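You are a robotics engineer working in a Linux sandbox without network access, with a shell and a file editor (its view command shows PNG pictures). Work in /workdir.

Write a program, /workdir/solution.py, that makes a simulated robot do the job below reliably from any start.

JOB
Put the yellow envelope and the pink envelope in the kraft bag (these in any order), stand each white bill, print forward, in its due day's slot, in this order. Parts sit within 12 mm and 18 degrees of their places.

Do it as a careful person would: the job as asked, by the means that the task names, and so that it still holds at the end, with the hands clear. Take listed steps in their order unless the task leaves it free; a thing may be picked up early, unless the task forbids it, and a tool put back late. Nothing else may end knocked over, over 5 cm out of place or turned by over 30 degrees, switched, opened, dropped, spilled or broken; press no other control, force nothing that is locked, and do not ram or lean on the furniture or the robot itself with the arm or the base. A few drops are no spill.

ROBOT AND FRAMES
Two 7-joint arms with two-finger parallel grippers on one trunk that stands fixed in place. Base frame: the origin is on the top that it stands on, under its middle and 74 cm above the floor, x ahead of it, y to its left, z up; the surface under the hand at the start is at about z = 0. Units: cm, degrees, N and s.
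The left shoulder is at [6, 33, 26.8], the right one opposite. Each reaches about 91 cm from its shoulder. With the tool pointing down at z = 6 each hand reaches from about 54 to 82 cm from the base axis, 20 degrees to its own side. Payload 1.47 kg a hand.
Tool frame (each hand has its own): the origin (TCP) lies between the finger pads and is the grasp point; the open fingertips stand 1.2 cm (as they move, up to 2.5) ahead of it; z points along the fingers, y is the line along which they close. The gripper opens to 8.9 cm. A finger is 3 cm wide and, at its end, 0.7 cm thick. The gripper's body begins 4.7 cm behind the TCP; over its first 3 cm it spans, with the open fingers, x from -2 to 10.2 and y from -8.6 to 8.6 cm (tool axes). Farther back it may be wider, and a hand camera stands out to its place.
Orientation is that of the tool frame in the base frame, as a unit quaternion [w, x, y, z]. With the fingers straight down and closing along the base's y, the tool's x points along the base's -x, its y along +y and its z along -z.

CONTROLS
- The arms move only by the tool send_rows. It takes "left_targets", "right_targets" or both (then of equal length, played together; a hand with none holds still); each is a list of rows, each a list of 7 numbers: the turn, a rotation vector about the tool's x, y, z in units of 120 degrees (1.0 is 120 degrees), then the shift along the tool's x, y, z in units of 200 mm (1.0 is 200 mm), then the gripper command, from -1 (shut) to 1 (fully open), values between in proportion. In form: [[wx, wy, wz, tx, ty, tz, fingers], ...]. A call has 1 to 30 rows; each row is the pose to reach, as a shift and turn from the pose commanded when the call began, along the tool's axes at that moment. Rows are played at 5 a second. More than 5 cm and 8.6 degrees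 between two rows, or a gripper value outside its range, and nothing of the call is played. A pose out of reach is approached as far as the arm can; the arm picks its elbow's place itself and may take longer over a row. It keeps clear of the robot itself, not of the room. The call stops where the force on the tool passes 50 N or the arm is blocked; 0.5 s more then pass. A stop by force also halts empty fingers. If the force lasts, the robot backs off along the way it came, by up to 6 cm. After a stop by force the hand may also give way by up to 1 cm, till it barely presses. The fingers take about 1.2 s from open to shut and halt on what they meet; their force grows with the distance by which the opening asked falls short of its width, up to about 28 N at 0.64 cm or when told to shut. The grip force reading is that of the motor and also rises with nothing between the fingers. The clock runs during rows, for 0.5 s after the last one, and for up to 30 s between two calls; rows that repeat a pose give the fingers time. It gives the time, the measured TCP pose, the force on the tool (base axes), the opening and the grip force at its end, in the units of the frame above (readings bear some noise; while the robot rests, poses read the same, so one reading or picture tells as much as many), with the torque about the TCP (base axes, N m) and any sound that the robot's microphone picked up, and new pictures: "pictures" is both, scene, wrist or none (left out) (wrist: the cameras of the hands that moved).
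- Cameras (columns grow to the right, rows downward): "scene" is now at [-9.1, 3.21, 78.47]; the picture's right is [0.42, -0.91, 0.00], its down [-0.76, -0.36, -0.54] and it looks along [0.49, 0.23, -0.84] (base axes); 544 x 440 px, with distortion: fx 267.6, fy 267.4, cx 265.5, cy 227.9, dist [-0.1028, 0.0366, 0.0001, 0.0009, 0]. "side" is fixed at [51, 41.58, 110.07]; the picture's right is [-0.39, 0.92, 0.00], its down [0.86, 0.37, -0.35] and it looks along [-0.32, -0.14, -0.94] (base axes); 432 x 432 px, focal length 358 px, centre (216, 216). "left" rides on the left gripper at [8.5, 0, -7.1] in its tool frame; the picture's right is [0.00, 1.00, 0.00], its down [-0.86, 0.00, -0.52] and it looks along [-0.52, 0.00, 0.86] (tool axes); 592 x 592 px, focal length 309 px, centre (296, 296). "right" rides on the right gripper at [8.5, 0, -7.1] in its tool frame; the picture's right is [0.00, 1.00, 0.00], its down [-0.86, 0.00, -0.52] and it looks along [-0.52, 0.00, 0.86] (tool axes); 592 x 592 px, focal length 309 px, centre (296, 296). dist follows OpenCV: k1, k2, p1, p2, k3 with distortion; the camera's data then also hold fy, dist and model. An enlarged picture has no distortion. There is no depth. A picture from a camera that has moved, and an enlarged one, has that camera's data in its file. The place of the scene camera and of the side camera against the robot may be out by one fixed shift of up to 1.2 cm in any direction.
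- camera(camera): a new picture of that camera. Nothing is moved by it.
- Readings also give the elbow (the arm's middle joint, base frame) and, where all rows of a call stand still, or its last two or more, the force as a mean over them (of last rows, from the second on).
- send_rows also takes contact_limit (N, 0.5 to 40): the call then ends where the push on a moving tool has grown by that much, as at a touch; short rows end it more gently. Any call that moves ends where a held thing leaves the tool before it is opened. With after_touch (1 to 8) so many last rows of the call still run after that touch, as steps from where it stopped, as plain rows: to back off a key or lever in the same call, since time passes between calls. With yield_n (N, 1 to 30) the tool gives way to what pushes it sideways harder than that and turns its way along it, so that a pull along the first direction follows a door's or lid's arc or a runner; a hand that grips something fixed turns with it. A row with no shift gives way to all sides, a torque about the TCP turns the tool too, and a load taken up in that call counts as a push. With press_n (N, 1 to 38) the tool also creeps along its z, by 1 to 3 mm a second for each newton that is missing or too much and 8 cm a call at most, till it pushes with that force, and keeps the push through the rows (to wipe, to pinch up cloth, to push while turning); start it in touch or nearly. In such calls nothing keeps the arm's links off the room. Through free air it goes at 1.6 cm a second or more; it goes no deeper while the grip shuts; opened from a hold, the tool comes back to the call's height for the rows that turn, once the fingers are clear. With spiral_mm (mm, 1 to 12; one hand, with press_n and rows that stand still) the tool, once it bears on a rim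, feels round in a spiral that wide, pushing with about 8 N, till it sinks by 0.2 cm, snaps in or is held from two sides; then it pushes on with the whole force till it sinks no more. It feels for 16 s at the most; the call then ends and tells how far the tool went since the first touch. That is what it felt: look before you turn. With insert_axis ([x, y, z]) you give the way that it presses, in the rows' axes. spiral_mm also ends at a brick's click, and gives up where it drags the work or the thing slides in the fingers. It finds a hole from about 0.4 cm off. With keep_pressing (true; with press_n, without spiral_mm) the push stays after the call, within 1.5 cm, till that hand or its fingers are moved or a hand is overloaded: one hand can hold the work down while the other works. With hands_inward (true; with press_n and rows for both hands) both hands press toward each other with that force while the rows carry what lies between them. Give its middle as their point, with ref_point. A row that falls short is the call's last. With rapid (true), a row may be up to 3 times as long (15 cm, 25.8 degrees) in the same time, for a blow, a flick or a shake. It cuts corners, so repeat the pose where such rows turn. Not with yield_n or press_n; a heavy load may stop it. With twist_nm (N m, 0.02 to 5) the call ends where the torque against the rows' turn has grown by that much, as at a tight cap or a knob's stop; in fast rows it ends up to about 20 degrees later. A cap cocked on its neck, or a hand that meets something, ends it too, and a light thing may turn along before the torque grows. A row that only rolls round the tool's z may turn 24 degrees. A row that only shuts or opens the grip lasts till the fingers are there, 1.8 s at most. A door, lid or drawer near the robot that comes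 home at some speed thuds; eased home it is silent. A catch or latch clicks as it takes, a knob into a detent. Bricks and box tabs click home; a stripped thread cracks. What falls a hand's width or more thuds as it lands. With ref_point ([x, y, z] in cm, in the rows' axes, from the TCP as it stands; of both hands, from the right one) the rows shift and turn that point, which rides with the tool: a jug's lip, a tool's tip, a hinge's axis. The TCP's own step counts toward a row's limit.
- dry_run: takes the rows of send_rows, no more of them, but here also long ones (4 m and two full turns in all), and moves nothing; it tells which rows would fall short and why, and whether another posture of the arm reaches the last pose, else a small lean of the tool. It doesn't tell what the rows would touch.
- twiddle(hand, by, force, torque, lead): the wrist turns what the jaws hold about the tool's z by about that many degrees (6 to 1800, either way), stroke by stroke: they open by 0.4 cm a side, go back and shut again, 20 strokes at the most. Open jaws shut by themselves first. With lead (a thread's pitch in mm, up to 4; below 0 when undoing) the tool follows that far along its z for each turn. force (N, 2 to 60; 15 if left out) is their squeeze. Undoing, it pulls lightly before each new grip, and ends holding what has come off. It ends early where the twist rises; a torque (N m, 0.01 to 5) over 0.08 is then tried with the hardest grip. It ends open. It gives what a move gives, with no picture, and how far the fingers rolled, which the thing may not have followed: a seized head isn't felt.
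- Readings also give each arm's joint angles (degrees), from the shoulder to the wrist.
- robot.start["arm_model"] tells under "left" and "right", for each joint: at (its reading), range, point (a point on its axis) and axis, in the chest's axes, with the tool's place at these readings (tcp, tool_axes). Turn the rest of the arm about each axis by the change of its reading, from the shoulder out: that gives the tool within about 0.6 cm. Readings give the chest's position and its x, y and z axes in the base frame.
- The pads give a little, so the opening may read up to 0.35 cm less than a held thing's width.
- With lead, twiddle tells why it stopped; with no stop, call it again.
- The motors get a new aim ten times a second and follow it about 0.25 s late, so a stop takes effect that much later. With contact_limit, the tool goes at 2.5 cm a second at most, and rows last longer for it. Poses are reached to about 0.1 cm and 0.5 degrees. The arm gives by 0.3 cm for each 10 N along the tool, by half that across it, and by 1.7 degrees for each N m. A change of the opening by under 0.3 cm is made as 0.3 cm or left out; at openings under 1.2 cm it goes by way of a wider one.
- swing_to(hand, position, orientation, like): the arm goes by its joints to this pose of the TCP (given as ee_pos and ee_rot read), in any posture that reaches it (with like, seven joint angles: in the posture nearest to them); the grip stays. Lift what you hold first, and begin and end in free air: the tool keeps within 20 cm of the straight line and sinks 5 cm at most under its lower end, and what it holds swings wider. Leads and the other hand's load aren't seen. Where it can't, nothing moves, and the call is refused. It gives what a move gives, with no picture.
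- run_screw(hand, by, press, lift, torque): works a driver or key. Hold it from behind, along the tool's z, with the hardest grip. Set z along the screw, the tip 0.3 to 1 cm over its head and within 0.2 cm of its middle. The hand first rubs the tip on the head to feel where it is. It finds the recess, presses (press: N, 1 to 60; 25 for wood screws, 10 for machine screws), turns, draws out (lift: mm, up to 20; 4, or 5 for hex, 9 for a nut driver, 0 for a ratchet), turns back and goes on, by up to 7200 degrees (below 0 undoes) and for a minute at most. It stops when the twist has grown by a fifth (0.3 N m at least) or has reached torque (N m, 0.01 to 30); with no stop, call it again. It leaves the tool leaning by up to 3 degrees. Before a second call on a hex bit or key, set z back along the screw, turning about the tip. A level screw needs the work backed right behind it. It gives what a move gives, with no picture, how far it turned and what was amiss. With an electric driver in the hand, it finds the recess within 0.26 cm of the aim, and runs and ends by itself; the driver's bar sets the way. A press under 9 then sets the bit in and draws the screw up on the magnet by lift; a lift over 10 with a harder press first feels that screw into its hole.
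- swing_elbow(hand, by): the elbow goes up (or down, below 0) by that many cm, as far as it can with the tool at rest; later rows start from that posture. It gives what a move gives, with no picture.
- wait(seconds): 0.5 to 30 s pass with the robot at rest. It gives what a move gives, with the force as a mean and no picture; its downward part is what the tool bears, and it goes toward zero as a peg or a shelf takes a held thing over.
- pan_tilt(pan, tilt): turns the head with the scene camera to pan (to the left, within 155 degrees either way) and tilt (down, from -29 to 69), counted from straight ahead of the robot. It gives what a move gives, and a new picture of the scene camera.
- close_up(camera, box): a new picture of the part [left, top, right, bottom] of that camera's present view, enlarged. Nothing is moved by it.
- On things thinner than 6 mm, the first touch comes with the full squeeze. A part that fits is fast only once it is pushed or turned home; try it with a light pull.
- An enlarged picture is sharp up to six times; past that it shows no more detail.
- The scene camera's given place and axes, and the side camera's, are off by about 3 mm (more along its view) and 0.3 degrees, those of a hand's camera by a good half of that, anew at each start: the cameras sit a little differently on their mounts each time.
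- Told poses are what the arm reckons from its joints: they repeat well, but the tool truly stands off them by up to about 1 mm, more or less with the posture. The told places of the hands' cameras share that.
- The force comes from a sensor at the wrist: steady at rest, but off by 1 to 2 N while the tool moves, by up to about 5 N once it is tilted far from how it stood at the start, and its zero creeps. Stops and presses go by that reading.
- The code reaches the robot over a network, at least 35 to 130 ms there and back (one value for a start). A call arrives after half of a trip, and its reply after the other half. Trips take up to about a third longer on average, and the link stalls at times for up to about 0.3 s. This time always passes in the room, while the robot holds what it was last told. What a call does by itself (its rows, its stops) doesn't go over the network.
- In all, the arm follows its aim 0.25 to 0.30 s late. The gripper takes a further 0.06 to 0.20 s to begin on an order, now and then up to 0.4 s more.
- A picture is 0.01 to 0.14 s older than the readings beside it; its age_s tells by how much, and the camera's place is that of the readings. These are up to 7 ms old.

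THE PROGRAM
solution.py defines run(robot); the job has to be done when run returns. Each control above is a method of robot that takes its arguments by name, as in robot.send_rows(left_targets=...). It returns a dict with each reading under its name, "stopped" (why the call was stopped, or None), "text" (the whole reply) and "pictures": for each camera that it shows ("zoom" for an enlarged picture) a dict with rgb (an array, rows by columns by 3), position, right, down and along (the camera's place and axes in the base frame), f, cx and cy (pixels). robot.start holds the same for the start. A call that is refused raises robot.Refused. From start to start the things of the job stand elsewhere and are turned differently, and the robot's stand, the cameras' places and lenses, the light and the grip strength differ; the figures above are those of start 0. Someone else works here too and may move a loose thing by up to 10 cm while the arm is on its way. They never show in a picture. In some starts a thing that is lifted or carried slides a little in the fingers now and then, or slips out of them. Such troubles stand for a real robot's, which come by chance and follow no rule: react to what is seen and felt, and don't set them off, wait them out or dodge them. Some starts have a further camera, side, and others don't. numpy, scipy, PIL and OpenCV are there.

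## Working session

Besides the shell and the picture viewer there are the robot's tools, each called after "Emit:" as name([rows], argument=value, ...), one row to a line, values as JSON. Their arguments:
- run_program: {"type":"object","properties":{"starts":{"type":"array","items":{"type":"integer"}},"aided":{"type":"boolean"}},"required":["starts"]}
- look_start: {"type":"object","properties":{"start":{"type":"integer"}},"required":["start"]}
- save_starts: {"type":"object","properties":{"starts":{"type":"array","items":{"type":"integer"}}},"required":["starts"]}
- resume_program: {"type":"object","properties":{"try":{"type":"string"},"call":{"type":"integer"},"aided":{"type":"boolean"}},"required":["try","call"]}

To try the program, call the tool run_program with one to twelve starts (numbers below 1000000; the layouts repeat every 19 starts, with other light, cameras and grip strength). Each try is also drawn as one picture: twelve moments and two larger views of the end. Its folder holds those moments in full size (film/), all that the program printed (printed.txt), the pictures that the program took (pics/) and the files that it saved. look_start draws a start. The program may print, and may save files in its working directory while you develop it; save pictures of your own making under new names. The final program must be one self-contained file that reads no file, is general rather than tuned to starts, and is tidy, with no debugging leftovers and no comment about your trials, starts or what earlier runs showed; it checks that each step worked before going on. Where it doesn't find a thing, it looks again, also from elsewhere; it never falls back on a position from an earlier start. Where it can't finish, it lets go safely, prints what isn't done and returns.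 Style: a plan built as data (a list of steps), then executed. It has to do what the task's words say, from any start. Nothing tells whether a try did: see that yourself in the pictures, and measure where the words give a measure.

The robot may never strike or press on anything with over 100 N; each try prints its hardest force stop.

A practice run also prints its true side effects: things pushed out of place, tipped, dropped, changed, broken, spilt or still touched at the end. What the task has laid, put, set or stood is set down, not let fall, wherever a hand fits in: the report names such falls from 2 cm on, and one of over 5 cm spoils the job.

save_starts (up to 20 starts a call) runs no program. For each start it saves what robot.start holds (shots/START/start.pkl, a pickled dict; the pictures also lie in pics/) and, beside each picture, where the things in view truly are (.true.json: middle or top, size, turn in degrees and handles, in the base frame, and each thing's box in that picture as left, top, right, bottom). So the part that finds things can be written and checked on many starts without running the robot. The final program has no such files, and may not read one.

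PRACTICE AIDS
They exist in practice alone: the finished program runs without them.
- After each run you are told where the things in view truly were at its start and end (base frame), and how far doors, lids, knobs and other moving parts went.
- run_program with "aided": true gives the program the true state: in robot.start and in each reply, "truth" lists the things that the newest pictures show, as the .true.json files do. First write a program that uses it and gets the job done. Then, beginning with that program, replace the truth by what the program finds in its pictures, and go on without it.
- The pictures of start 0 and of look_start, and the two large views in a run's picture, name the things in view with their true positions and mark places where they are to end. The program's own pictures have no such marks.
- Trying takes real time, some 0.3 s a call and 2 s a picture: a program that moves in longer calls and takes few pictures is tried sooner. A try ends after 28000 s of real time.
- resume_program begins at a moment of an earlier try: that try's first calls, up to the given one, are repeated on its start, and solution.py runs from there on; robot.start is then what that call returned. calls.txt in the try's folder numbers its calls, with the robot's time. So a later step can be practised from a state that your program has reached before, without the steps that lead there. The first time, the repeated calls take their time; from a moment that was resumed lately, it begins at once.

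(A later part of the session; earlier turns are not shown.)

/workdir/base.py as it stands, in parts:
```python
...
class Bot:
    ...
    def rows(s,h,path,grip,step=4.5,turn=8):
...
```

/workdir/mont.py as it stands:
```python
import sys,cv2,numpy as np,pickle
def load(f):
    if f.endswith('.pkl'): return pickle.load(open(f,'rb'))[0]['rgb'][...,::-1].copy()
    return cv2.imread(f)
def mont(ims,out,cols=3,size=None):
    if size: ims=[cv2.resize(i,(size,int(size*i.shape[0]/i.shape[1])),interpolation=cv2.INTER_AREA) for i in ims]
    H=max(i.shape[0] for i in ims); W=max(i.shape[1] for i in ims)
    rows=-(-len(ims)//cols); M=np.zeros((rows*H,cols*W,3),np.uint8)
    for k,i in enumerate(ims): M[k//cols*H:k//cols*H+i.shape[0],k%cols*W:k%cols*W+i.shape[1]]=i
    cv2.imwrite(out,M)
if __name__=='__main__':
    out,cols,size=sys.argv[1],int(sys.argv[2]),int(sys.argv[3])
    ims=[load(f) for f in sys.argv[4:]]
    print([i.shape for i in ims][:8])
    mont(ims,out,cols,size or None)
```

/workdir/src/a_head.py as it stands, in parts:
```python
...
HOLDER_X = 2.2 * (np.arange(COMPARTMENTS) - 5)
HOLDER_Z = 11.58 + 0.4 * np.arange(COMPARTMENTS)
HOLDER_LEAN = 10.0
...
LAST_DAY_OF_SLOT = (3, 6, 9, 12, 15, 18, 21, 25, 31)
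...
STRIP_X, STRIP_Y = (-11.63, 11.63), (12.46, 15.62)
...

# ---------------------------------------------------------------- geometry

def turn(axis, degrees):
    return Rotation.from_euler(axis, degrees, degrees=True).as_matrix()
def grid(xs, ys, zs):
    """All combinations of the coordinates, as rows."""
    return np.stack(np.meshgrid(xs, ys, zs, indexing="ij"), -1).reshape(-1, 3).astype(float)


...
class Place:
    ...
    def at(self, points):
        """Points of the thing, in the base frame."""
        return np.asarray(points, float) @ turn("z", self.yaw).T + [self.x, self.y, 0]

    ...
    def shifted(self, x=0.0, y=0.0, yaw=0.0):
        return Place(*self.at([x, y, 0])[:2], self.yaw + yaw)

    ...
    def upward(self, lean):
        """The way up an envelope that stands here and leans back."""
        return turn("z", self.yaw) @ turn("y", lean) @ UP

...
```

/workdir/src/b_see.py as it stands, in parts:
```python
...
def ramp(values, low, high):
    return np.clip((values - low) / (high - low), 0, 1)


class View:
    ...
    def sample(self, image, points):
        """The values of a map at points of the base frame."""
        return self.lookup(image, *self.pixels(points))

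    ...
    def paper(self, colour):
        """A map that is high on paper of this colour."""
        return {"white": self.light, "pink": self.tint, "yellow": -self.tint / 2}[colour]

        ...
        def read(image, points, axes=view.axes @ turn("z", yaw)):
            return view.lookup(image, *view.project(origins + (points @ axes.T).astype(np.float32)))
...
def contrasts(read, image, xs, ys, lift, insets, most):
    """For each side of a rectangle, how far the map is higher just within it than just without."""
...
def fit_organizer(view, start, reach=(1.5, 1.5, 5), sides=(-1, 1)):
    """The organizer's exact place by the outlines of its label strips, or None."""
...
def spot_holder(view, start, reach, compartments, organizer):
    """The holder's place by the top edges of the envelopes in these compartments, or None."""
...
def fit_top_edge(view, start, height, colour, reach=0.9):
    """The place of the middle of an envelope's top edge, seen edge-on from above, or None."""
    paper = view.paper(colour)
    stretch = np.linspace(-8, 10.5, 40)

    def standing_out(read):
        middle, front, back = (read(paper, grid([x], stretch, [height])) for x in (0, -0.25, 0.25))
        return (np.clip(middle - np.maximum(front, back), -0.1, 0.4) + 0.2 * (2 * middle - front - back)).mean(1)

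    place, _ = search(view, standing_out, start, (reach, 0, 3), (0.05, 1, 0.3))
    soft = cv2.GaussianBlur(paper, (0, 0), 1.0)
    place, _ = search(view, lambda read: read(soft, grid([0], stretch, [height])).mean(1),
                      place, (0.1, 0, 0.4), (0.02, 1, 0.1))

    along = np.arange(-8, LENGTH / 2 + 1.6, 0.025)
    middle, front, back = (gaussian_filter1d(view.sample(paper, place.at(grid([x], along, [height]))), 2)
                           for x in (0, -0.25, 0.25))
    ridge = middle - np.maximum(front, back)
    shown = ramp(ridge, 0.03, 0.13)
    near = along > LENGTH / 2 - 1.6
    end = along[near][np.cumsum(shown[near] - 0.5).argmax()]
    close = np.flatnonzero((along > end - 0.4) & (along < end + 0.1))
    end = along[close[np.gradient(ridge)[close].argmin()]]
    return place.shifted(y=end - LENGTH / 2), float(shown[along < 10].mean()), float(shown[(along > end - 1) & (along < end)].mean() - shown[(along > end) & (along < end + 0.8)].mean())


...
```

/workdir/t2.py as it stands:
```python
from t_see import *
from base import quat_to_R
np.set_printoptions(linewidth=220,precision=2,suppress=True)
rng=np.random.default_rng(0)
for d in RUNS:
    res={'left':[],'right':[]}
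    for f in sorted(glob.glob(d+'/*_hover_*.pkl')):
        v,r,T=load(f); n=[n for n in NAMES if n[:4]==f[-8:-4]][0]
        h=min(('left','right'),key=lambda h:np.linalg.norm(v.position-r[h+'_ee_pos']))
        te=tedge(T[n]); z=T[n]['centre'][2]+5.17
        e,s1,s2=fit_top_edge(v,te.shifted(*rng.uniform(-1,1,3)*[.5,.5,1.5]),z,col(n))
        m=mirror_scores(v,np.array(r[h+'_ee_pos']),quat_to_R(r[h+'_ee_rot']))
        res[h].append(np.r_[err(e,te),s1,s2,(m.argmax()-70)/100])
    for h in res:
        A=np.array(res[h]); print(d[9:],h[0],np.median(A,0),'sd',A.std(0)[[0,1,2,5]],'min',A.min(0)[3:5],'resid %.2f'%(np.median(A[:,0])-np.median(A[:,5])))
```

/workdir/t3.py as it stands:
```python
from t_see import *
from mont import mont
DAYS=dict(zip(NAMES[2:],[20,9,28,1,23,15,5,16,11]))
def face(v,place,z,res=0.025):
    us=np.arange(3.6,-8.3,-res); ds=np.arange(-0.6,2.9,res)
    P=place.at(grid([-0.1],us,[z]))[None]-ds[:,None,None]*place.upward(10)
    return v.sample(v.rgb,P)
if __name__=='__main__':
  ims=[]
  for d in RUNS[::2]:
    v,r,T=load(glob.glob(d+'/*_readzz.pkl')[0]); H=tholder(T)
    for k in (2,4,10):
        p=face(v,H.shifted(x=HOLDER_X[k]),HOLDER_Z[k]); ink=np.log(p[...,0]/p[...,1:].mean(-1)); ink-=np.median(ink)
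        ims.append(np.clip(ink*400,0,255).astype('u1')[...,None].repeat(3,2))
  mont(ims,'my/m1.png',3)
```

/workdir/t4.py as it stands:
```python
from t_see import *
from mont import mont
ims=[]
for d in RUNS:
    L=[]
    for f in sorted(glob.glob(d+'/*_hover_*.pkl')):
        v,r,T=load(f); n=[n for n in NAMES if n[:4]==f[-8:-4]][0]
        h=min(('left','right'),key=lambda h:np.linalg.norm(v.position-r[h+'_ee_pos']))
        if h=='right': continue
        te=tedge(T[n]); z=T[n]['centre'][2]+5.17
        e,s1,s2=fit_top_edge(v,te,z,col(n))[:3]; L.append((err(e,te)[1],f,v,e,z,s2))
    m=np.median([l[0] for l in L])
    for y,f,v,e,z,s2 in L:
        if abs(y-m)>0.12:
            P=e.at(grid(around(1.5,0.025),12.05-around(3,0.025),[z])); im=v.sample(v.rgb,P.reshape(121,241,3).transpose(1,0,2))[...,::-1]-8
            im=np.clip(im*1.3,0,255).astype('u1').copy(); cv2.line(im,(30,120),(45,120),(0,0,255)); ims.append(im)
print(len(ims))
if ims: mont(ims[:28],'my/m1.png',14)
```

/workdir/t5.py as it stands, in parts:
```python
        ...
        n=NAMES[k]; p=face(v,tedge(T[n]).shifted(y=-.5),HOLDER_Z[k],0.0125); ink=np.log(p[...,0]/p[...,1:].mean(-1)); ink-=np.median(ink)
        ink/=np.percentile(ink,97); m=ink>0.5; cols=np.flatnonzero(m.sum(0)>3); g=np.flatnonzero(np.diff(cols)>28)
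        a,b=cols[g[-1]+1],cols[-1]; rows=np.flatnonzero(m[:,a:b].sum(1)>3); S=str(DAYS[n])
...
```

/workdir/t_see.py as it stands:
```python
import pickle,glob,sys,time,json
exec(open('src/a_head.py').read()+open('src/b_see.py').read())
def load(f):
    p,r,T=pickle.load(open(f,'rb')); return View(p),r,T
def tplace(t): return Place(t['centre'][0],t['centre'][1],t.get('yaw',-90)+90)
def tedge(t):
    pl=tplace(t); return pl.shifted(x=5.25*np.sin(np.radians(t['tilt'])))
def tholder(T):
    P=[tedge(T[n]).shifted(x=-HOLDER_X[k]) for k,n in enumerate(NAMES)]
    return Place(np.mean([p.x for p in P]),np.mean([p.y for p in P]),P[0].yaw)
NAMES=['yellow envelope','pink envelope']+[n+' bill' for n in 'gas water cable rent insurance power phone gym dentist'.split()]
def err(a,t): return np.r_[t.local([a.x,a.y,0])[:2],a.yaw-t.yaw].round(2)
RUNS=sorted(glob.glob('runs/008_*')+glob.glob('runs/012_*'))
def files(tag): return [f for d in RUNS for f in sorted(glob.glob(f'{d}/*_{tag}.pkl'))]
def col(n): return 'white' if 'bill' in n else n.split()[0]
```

View /workdir/my/m1.png

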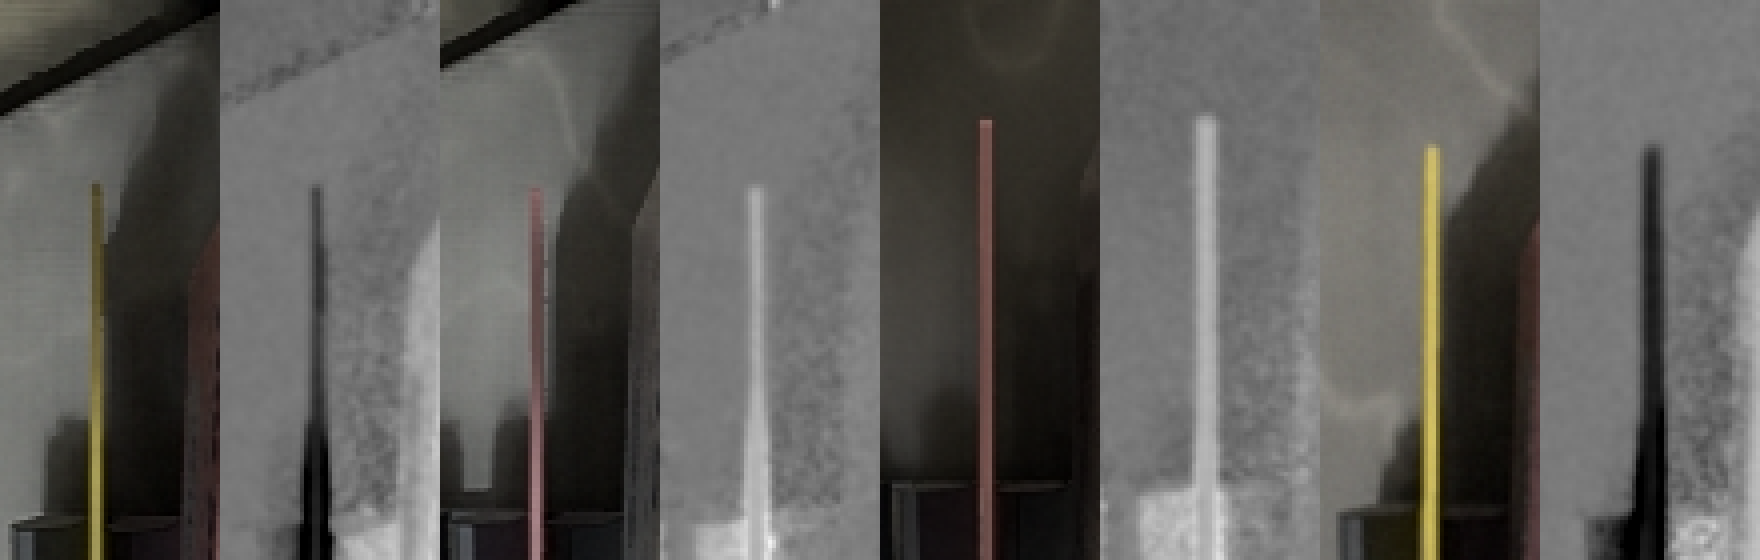

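```bash
cd /workdir && python3 - <<'EOF'
s=open('src/b_see.py').read()
s=s.replace("    paper = view.paper(colour)\n    stretch","    stretch").replace("(read(paper, grid([x], stretch","(read(view.light, grid([x], stretch").replace("soft = cv2.GaussianBlur(paper,","soft = cv2.GaussianBlur(view.light,")
s=s.replace('''    middle, front, back = (gaussian_filter1d(view.sample(paper, place.at(grid([x], along, [height]))), 2)
                           for x in (0, -0.25, 0.25))''','''    paper = view.paper(colour)
    middle, front, back = (gaussian_filter1d(view.sample(paper, place.at(grid([x], along, [height]))), 2)
                           for x in (0, -0.35, 0.35))''')
open('src/b_see.py','w').write(s)
s=open('t5.py').read()
s=s.replace("ink/=np.percentile(ink,97); m=ink>0.5; cols=np.flatnonzero(m.sum(0)>3); g=np.flatnonzero(np.diff(cols)>28)","ink=ink[45:215]; ink/=np.percentile(ink,97); m=ink>0.5; cols=np.flatnonzero(m.sum(0)>3); g=np.flatnonzero(np.diff(cols)>28)")
open('t5.py','w').write(s)
EOF
python3 t2.py; python3 t4.py; python3 t5.py
```

```text
start0 l [0.19 0.31 0.32 1.   0.97 0.18] sd [0.03 0.61 0.06 0.02] min [0.42 0.72] resid 0.01
start0 r [-0.08 -0.57  0.08  0.    0.38 -0.04] sd [0.03 0.77 0.07 0.02] min [ 0.  -0.1] resid -0.04
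start16 l [ 0.22  0.27 -0.13  1.    0.94  0.17] sd [0.02 0.02 0.07 0.02] min [0.39 0.8 ] resid 0.05
start16 r [-0.17 -1.04  0.07  0.02  0.39 -0.12] sd [0.06 0.85 0.01 0.01] min [0. 0.] resid -0.04
start5 l [ 0.27 -0.04 -0.07  1.    0.95  0.21] sd [0.03 0.03 0.1  0.02] min [0.38 0.84] resid 0.06
start5 r [-0.35 -2.04  0.07  0.03  0.   -0.35] sd [0.01 0.28 0.01 0.01] min [0. 0.] resid -0.01
start6 l [ 0.24 -0.03 -0.14  1.    0.96  0.21] sd [0.03 0.22 0.13 0.02] min [0.4  0.53] resid 0.03
start6 r [-0.17 -2.02  0.14  0.03  0.   -0.17] sd [0.03 0.19 0.04 0.  ] min [0. 0.] resid 0.00
start20 l [-0.25 -0.36 -0.27  1.    0.96 -0.21] sd [0.03 0.04 0.08 0.02] min [0.41 0.65] resid -0.04
start20 r [ 0.15 -1.91  0.04  0.04  0.    0.04] sd [0.01 0.16 0.05 0.01] min [0.01 0.  ] resid 0.12
start21 l [-0.08 -0.01 -0.17  1.    0.95 -0.12] sd [0.04 0.03 0.08 0.02] min [0.39 0.93] resid 0.04
start21 r [ 0.21 -0.42  0.32  0.02  0.68  0.13] sd [0.03 0.01 0.04 0.01] min [0.   0.64] resid 0.08
start22 l [-0.13  0.06  0.02  1.    0.95 -0.1 ] sd [0.04 0.02 0.18 0.01] min [0.38 0.75] resid -0.03
start22 r [ 0.01 -1.09 -0.06  0.01  0.46  0.11] sd [0.04 0.8  0.13 0.02] min [ 0.   -0.01] resid -0.10
start23 l [ 0.13 -0.06 -0.1   1.    0.97  0.09] sd [0.04 0.04 0.11 0.02] min [0.39 0.81] resid 0.04
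start23 r [-0.38 -1.81 -0.03  0.02  0.   -0.33] sd [0.02 0.02 0.02 0.01] min [0. 0.] resid -0.05
start26 l [ 0.01 -0.01  0.12  1.    0.96 -0.08] sd [0.03 0.03 0.13 0.01] min [0.37 0.89] resid 0.09
start26 r [ 0.21 -0.39  0.1   0.02  0.63  0.18] sd [0.01 0.02 0.06 0.01] min [0.   0.62] resid 0.03
start27 l [0.03 0.1  0.28 1.   0.97 0.01] sd [0.03 0.03 0.17 0.02] min [0.39 0.93] resid 0.02
start27 r [ 0.04 -0.87 -0.01  0.02  0.48  0.09] sd [0.01 1.26 0.04 0.  ] min [0.01 0.  ] resid -0.05
start28 l [ 0.08  0.03 -0.21  1.    0.95  0.06] sd [0.03 0.05 0.12 0.02] min [0.39 0.9 ] resid 0.02
start28 r [ 0.25 -0.99  0.07  0.01  0.44  0.27] sd [0.03 1.02 0.03 0.01] min [0. 0.] resid -0.02
start29 l [ 0.01 -0.01 -0.27  1.    0.97  0.01] sd [0.04 0.03 0.14 0.02] min [0.41 0.92] resid 0.00
start29 r [ 0.06  0.   -0.15  0.02  0.84  0.02] sd [0.   0.02 0.05 0.01] min [0.   0.82] resid 0.04
start31 l [-0.09 -0.26  0.09  1.    0.94 -0.04] sd [0.05 0.06 0.11 0.01] min [0.39 0.52] resid -0.05
start31 r [-0.24 -2.06  0.15  0.03  0.   -0.15] sd [0.07 0.13 0.02 0.02] min [0.01 0.  ] resid -0.09
start32 l [0.02 0.13 0.   1.   0.97 0.03] sd [0.03 0.02 0.14 0.02] min [0.39 0.92] resid -0.01
start32 r [-0.15 -1.13  0.15  0.01  0.15 -0.1 ] sd [0.05 0.73 0.05 0.01] min [0. 0.] resid -0.06
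start33 l [-0.05  0.28  0.1   1.    0.97 -0.11] sd [0.04 0.04 0.09 0.01] min [0.4  0.54] resid 0.06
start33 r [-0.21 -1.73 -0.03  0.    0.   -0.23] sd [0.   0.22 0.06 0.  ] min [0. 0.] resid 0.03
start34 l [-0.21  0.32  0.06  1.    0.96 -0.23] sd [0.03 0.25 0.09 0.02] min [ 0.4  -0.13] resid 0.02
start34 r [-0.02 -1.95 -0.49  0.04  0.    0.01] sd [0.01 0.18 0.12 0.02] min [0.01 0.  ] resid -0.03
3
28 0.8500000000000001 1.3375000000000001
1 0.9125000000000001 0.25
23 0.875 1.3375000000000001
15 0.8500000000000001 0.5875
5 0.9625 0.65
16 0.9125000000000001 1.2375
11 0.875 0.35000000000000003
20 0.8125 1.25
```

View /workdir/my/m2.png

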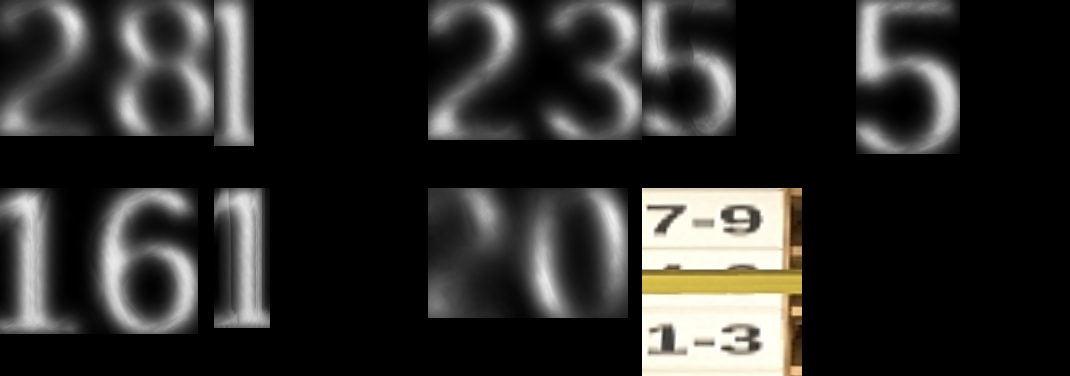

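```bash
cd /workdir && python3 - <<'EOF'
s=open('src/b_see.py').read()
a=s.index("    paper = view.paper(colour)\n"); e=s.index("    shown = ramp(ridge")
s=s[:a]+'''    ridge = -np.inf
    for image in (view.light, view.paper(colour)):
        middle, front, back = (gaussian_filter1d(view.sample(image, place.at(grid([x], along, [height]))), 2)
                               for x in (0, -0.3, 0.3))
        ridge = np.maximum(ridge, middle - np.maximum(front, back))
'''+s[e:]
s+='''def red_ink(view, edge, height):
    """The red print on a bill's face below its top edge, laid out flat as it reads."""
    along, below = np.arange(-2.5, -9.2, -INK_STEP), np.arange(-0.4, 2.7, INK_STEP)
    face = edge.at(grid([-0.1], along, [height])) - below[:, None, None] * edge.upward(HOLDER_LEAN)
    red, green, blue = cv2.split(view.sample(view.rgb, face))
    paper = cv2.blur(cv2.dilate(green, np.ones((21, 21))), (21, 21))
    shade = np.median(red / green)
    return ramp(np.minimum((red / shade - green) * 2.5, paper - green) / paper, 0.1, 1)


def read_day(view, edge, height):
    """The number that ends the red line on a bill, and how far it beats every other day."""
    ink = red_ink(view, edge, height)
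    tall = round(DIGIT_HEIGHT / INK_STEP)
    top = np.convolve(ink.sum(1), np.ones(tall), "valid").argmax()
    line = np.pad(ink, tall)[top + tall - 8:top + 2 * tall + 8]
    marked = np.flatnonzero(line[8:-8].mean(0) > 0.2 * line[8:-8].mean(0).max())
    if len(marked) < tall:
        return None, 0.0
    line = cv2.GaussianBlur(line, (0, 0), 1.5)
    scores = {}
    for day in range(1, LAST_DAY_OF_SLOT[-1] + 1):
        glyphs = np.hstack([DIGITS[int(digit)] for digit in str(day)])
        for scale in (0.94, 1.0, 1.07):
            size = scale * tall / glyphs.shape[0]
            shape = np.pad(cv2.resize(glyphs, None, fx=size, fy=size), ((4, 4), (round(0.35 * tall), 6)))
            window = line[:, max(0, marked[-1] - shape.shape[1]):marked[-1] + 22]
            match = cv2.matchTemplate(window, cv2.GaussianBlur(shape, (0, 0), 2.0), cv2.TM_CCOEFF_NORMED).max()
            scores[day] = max(scores.get(day, -1), float(match))
    best, second = sorted(scores, key=scores.get, reverse=True)[:2]
    return best, scores[best], second, scores[best] - scores[second]


'''
open('src/b_see.py','w').write(s)
s=open('src/a_head.py').read()
s=s.replace('''

# ---------------------------------------------------------------- geometry''','''
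# The digits of the bold type in which the due days are printed.
DIGIT_HEIGHT, INK_STEP = 1.05, 0.025
DIGITS = np.hsplit(np.float32([[mark == "#" for mark in row] for row in """
...#####.. ....###... ..######.. ..######.. .....###.. .########. ...#####.. .######### ..######.. ..######..
..#######. ..#####... .########. .########. ....####.. .########. ..#######. .######### .########. .########.
.###...### .###.##... .##....### .##....### ...#####.. .###...... .###...##. .......##. .###...### .###...###
.###...### .....##... .......### .......### ...##.##.. .##....... .###...... ......###. .###...### .##....###
""".split("\\n") if row]), 1)


# ---------------------------------------------------------------- geometry''') if False else s
s=s.replace('''

# ---------------------------------------------------------------- geometry''','''
DIGIT_HEIGHT, INK_STEP = 1.05, 0.025


# ---------------------------------------------------------------- geometry''')
open('src/a_head.py','w').write(s)
EOF
python3 t2.py | cut -c1-110 | awk 'NR<9'; python3 t4.py
cat > t5.py <<'EOF'
from t3 import *
from mont import mont
acc={}
for d in RUNS:
  for tag,ks in (('readzz',range(3,11)),('read2zz',[2])):
    v,r,T=load(glob.glob(d+f'/*_{tag}.pkl')[0])
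    for k in ks:
        n=NAMES[k]; ink=red_ink(v,tedge(T[n]),HOLDER_Z[k]); acc.setdefault(DAYS[n],[]).append(ink)
ims=[]; out={}
for S,L in acc.items():
    ref=max(L,key=lambda x:(x**2).sum()); m=ref>0.4*ref.max(); b=np.flatnonzero(m.sum(0)>3)[-1]; rows=np.flatnonzero(m[:,b-70:b].sum(1)>3)
    ref=np.pad(ref,30)[rows[0]+30-8:rows[0]+30+54,b+30-85:b+30+10]
    for it in range(2):
        A=[]
        for x in L:
            x=np.pad(x,30); _,_,_,(i,j)=cv2.minMaxLoc(cv2.matchTemplate(x,ref,cv2.TM_CCOEFF_NORMED)); A.append(x[j:j+62,i:i+95])
        ref=np.mean(A,0)
    out[S]=ref/ref.max(); ims.append(cv2.resize((ref/ref.max()*255).astype('u1'),None,fx=3,fy=3)[...,None].repeat(3,2))
pickle.dump(out,open('my/glyphs.pkl','wb'))
mont(ims,'my/m2.png',5)
for S,g in out.items(): m=g>0.45; r=np.flatnonzero(m.any(1)); c=np.flatnonzero(m.any(0)); print(S,r[0],r[-1],c[0],c[-1])
EOF
python3 t5.py
```

```text
start0 l [0.19 0.31 0.32 1.   0.95 0.18] sd [0.03 0.04 0.06 0.02] min [0.96 0.84] resid 0.01
start0 r [-0.08 -0.25  0.08  1.    0.55 -0.04] sd [0.03 0.   0.07 0.02] min [1.   0.53] resid -0.04
start16 l [ 0.22  0.28 -0.13  1.    0.94  0.17] sd [0.02 0.02 0.07 0.02] min [1.   0.83] resid 0.05
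start16 r [-0.17 -0.52  0.07  1.    0.52 -0.12] sd [0.06 0.03 0.01 0.01] min [1.   0.52] resid -0.05
start5 l [ 0.27 -0.04 -0.07  1.    0.96  0.21] sd [0.03 0.03 0.1  0.02] min [1.   0.88] resid 0.06
start5 r [-0.36 -0.14  0.07  1.    0.73 -0.35] sd [0.01 0.2  0.01 0.01] min [1.   0.51] resid -0.01
start6 l [ 0.24 -0.04 -0.14  1.    0.95  0.21] sd [0.03 0.03 0.13 0.02] min [1.  0.5] resid 0.03
start6 r [-0.17 -0.09  0.14  1.    0.75 -0.17] sd [0.03 0.2  0.04 0.  ] min [1.   0.53] resid 0.00
4
9 9 48 0 85
28 9 45 0 85
1 9 48 0 81
23 9 46 0 84
15 8 45 0 84
5 9 50 0 85
16 8 46 0 84
11 8 45 0 84
20 9 44 0 86<string>:311: RuntimeWarning: Mean of empty slice.
numpy/_core/_methods.py:144: RuntimeWarning: invalid value encountered in divide
  ret = ret.dtype.type(ret / rcount)
```

View /workdir/my/m2.png

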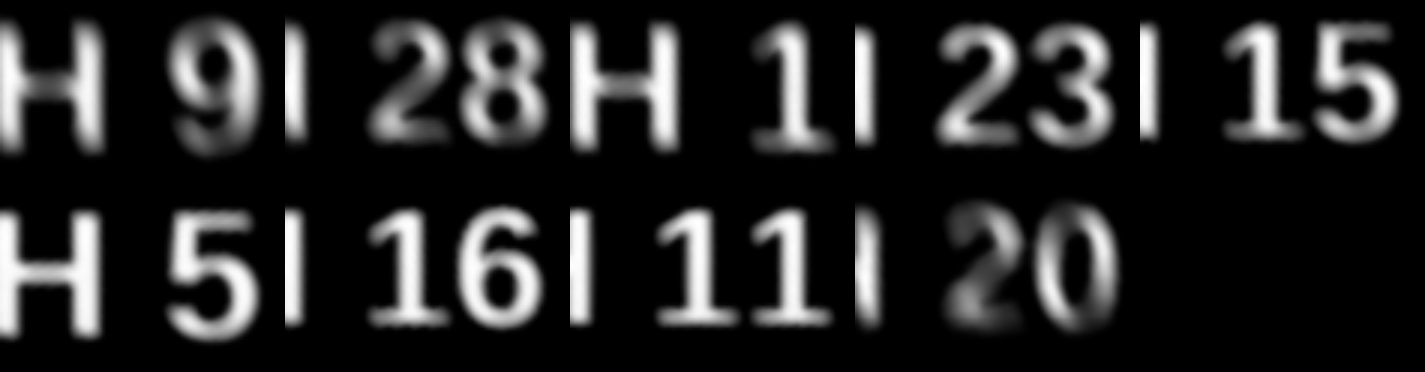

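```bash
cd /workdir && python3 - <<'EOF'
G={
0:"""...#####...
..#######..
.###...###.
.###...###.
.###...###.
.###...###.
.###...###.
.###...###.
.###...###.
.###...###.
.###...###.
.###...###.
..#######..
...#####...""",
1:"""....####...
...#####...
.#######...
.##..###...
.....###...
.....###...
.....###...
.....###...
.....###...
.....###...
.....###...
.....###...
.##########
.##########""",
2:"""...#####...
..#######..
.###...###.
.###...###.
.......###.
.......###.
......###..
.....###...
....###....
...###.....
..###......
.###.......
.#########.
.#########.""",
3:"""...#####...
..#######..
.###...###.
.##....###.
.......###.
......###..
....####...
....#####..
.......###.
.......###.
.##....###.
.###...###.
..########.
...#####...""",
4:""".....####..
.....####..
....#####..
...###.##..
...##..##..
..##...##..
.###...##..
.##....##..
##.....##..
###########
###########
......###..
......###..
......###..""",
5:"""..########.
..########.
..##.......
.###.......
.###.......
.#######...
.########..
.###...###.
.......###.
.......###.
.##....###.
.###...###.
..#######..
...#####...""",
6:"""....####...
..#######..
..##...###.
.###.......
.###.......
.#######...
.########..
.###...###.
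.###...###.
.###...###.
.###...###.
.###...###.
..#######..
...#####...""",
7:""".#########.
.#########.
.......###.
......###..
......##...
.....###...
.....##....
....###....
....###....
....###....
...###.....
...###.....
...###.....
...###.....""",
8:"""...#####...
..#######..
.###...###.
.###...###.
.###...###.
..##...##..
...#####...
..#######..
.###...###.
.###...###.
.###...###.
.###...###.
..#######..
...#####...""",
9:"""...#####...
..#######..
.###...###.
.###...###.
.###...###.
.###...###.
.###...###.
..########.
...#######.
.......###.
.......###.
.###...##..
..#######..
...####...."""}
rows=[' '.join(G[d].split('\n')[i] for d in range(10)) for i in range(14)]
s=open('src/a_head.py').read()
s=s.replace("DIGIT_HEIGHT, INK_STEP = 1.05, 0.025\n",'''# The bold type in which the due days are printed.
DIGIT_HEIGHT = 1.0
DIGIT_ART = """
'''+'\n'.join(rows)+'''
"""
DIGITS = [np.float32([[mark == "#" for mark in row] for row in DIGIT_ART.split()[digit::10]]) for digit in range(10)]
INK_STEP = 0.025
''')
open('src/a_head.py','w').write(s)
EOF
cat > t6.py <<'EOF'
from t3 import *
import collections
rng=np.random.default_rng(1)
for tag,ks in (('readzz',range(2,11)),('readz',range(2,11)),('read2zz',[2,4,6])):
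    res=collections.defaultdict(list)
    for d in RUNS:
        v,r,T=load(glob.glob(d+f'/*_{tag}.pkl')[0]); T0=load(glob.glob(d+'/*_read.pkl')[0])[2]; H=tholder(T0).shifted(*rng.uniform(-1,1,3)*[.1,.4,.3])
        for k in ks:
            o=read_day(v,H.shifted(x=HOLDER_X[k]),HOLDER_Z[k]); res[DAYS[NAMES[k]]].append(o)
    for day,L in res.items():
        ok=[o for o in L if o[0]==day]
        print(tag,day,len(ok),'/',len(L),'score %.2f..%.2f margin %.3f..%.3f'%(min(o[1] for o in ok),max(o[1] for o in ok),min(o[3] for o in ok),max(o[3] for o in ok)) if ok else '',set(o[2] for o in ok),[tuple(round(x,2) if x else x for x in o) for o in L if o[0]!=day][:5])
EOF
python3 t6.py
```

```text
readzz 20 16 / 16 score 0.84..0.93 margin 0.060..0.088 {30} []
readzz 9 16 / 16 score 0.89..0.95 margin 0.121..0.144 {8, 4} []
readzz 28 16 / 16 score 0.87..0.95 margin 0.015..0.030 {20} []
readzz 1 16 / 16 score 0.91..0.96 margin 0.150..0.173 {3} []
readzz 23 16 / 16 score 0.90..0.97 margin 0.071..0.089 {28, 29} []
readzz 15 16 / 16 score 0.88..0.94 margin 0.025..0.036 {16} []
readzz 5 16 / 16 score 0.94..0.97 margin 0.064..0.078 {6} []
readzz 16 16 / 16 score 0.93..0.96 margin 0.035..0.043 {10} []
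readzz 11 16 / 16 score 0.94..0.97 margin 0.084..0.112 {13} []
readz 20 16 / 16 score 0.80..0.90 margin 0.049..0.077 {26, 30} []
readz 9 16 / 16 score 0.88..0.94 margin 0.088..0.146 {8, 4} []
readz 28 15 / 16 score 0.83..0.93 margin 0.006..0.024 {26, 20} [(20, 0.86, 28, 0.0)]
readz 1 16 / 16 score 0.90..0.96 margin 0.142..0.169 {3} []
readz 23 16 / 16 score 0.89..0.97 margin 0.054..0.082 {21, 28, 29} []
readz 15 16 / 16 score 0.88..0.95 margin 0.019..0.032 {16} []
readz 5 16 / 16 score 0.92..0.97 margin 0.055..0.070 {6} []
readz 16 16 / 16 score 0.93..0.96 margin 0.037..0.054 {10} []
readz 11 16 / 16 score 0.94..0.98 margin 0.087..0.112 {13} []
read2zz 20 16 / 16 score 0.81..0.92 margin 0.060..0.086 {28, 30} []
read2zz 28 16 / 16 score 0.86..0.94 margin 0.014..0.037 {26, 20} []
read2zz 23 16 / 16 score 0.91..0.97 margin 0.071..0.084 {28} []
```

```bash
cd /workdir && cat > t7.py <<'EOF'
from t_see import *
import collections
np.set_printoptions(linewidth=220,precision=2,suppress=True)
rng=np.random.default_rng(1)
Q=np.array([r['left_joint angles']+r['right_joint angles']+r['chest position'] for v,r,T in map(load,files('left0'))]); print(Q.mean(0),Q.std(0))
print({tuple(pickle.load(open(f,'rb'))['chest position']) for f in glob.glob('shots/*/start.pkl')})
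def sides(v,o,insets=(0.08,0.2)):
    rd=lambda im,P: v.sample(im,o.at(P))[None]
    return contrasts(rd,v.pale,STRIP_X,STRIP_Y,on_rails,insets,0.7)[:,0]
S=[];W=[];E=[]
for d in RUNS:
    to=tplace(load(glob.glob(d+'/*_org0.pkl')[0])[2]['kraft bag']).shifted(-7,32.5)
    for f in sorted(glob.glob(d+'/*_org_*.pkl')):
        v,r,T=load(f); o,s=fit_organizer(v,to.shifted(*rng.uniform(-1,1,3)*[1,1,3]),sides=(1,)); S.append(sides(v,o)); E.append(err(o,to))
        o,s=fit_organizer(v,to.shifted(rng.choice([-1,1])*rng.uniform(2.5,8),rng.uniform(-2,2)),sides=(1,)); W.append(sides(v,o).min())
print('org sides min',np.min(S,0),np.percentile(S,5,axis=0),'wrong',np.sort(W)[-8:], 'err',np.mean(E,0),np.abs(E).max(0))
# holder check in hover pictures
bad=0;n=0;L=[]
for d in RUNS:
    T0=load(glob.glob(d+'/*_org0.pkl')[0])[2]; H=tholder(T0); to=tplace(T0['kraft bag']).shifted(-7,32.5); left=list(range(11))
    for f in sorted(glob.glob(d+'/*_hover_*.pkl')):
        v,r,T=load(f); k=[i for i,n_ in enumerate(NAMES) if n_[:4]==f[-8:-4]][0]
        if k not in left: continue
        h,s=spot_holder(v,H,(11,6,12),left,to); e=err(h,H); n+=1; L.append(s)
        if abs(e[0])>0.7 or abs(e[1])>1.3: print(f,left,e,round(s,2))
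        left.remove(k)
print(n,min(L))
EOF
python3 t7.py
```

```text
[ -8.74 -38.61   8.67 117.92   5.44 100.28  89.12  12.19 -28.69   3.01 112.04   1.46  96.59 -75.03   0.    -0.    26.8 ] [0.49 0.11 0.25 0.09 0.23 0.08 0.29 0.36 0.09 0.25 0.09 0.13 0.08 0.14 0.01 0.01 0.01]
{(-0.0, 0.0, 26.8), (0.02, 0.0, 26.81), (0.01, 0.01, 26.81), (-0.01, 0.01, 26.81), (0.01, 0.0, 26.78), (0.0, 0.01, 26.79), (0.01, 0.01, 26.82), (-0.01, 0.01, 26.82), (-0.01, -0.0, 26.79), (0.01, -0.0, 26.79), (0.01, -0.01, 26.81), (0.0, -0.01, 26.79), (-0.0, 0.01, 26.8), (-0.01, -0.0, 26.8), (0.01, 0.0, 26.8), (0.01, -0.02, 26.79), (-0.0, -0.01, 26.8), (-0.02, 0.01, 26.81), (0.02, 0.0, 26.79), (-0.01, -0.0, 26.81), (0.01, 0.01, 26.8), (0.0, 0.0, 26.79), (0.0, -0.01, 26.81), (-0.01, -0.0, 26.82), (-0.01, 0.01, 26.8), (-0.01, -0.01, 26.79), (-0.02, -0.02, 26.79), (0.02, -0.02, 26.8)}
org sides min [-0.06 -0.09  0.82  0.63] [0.3  0.   0.89 0.74] wrong [0.13 0.17 0.18 0.18 0.19 0.22 0.26 0.29] err [-0.    0.03 -0.03] [0.49 0.32 0.36]
runs/008_start0/008_hover_yell.pkl [0, 1, 2, 3, 4, 5, 6, 7, 8, 9, 10] [-2.02  0.13  0.4 ] 0.68
runs/008_start0/018_hover_pink.pkl [1, 2, 3, 4, 5, 6, 7, 8, 9, 10] [-2.01  0.31  0.36] 0.71
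runs/008_start0/028_hover_rent.pkl [2, 3, 4, 5, 6, 7, 8, 9, 10] [-1.96  0.93  0.44] 0.73
runs/008_start16/018_hover_pink.pkl [1, 2, 3, 4, 5, 6, 7, 8, 9, 10] [ 0.26  2.77 -0.04] 0.55
runs/008_start16/036_hover_wate.pkl [2, 3, 4, 6, 7, 9, 10] [ 0.27  1.67 -0.09] 0.54
runs/008_start16/060_hover_cabl.pkl [4] [ 0.28  2.47 -0.09] 0.87
runs/008_start5/028_hover_rent.pkl [2, 3, 4, 5, 6, 7, 8, 9, 10] [ 2.45  0.67 -0.27] 0.66
runs/012_start20/009_hover_yell.pkl [0, 1, 2, 3, 4, 5, 6, 7, 8, 9, 10] [ 1.92 -0.34 -0.4 ] 0.74
runs/012_start20/019_hover_pink.pkl [1, 2, 3, 4, 5, 6, 7, 8, 9, 10] [ 1.92 -0.64 -0.4 ] 0.73
runs/012_start20/029_hover_rent.pkl [2, 3, 4, 5, 6, 7, 8, 9, 10] [ 1.93  0.32 -0.4 ] 0.7
runs/012_start20/032_hover_phon.pkl [2, 3, 4, 6, 7, 8, 9, 10] [ 1.93 -0.13 -0.31] 0.65
runs/012_start20/037_hover_wate.pkl [2, 3, 4, 6, 7, 9, 10] [ 1.99 -0.13 -0.31] 0.5
runs/012_start22/029_hover_rent.pkl [2, 3, 4, 5, 6, 7, 8, 9, 10] [-0.05  1.33  0.18] 0.75
runs/012_start34/055_hover_gas .pkl [2, 4, 6] [ 4.19 -0.88  1.47] 0.44
176 0.4382230341434479
```

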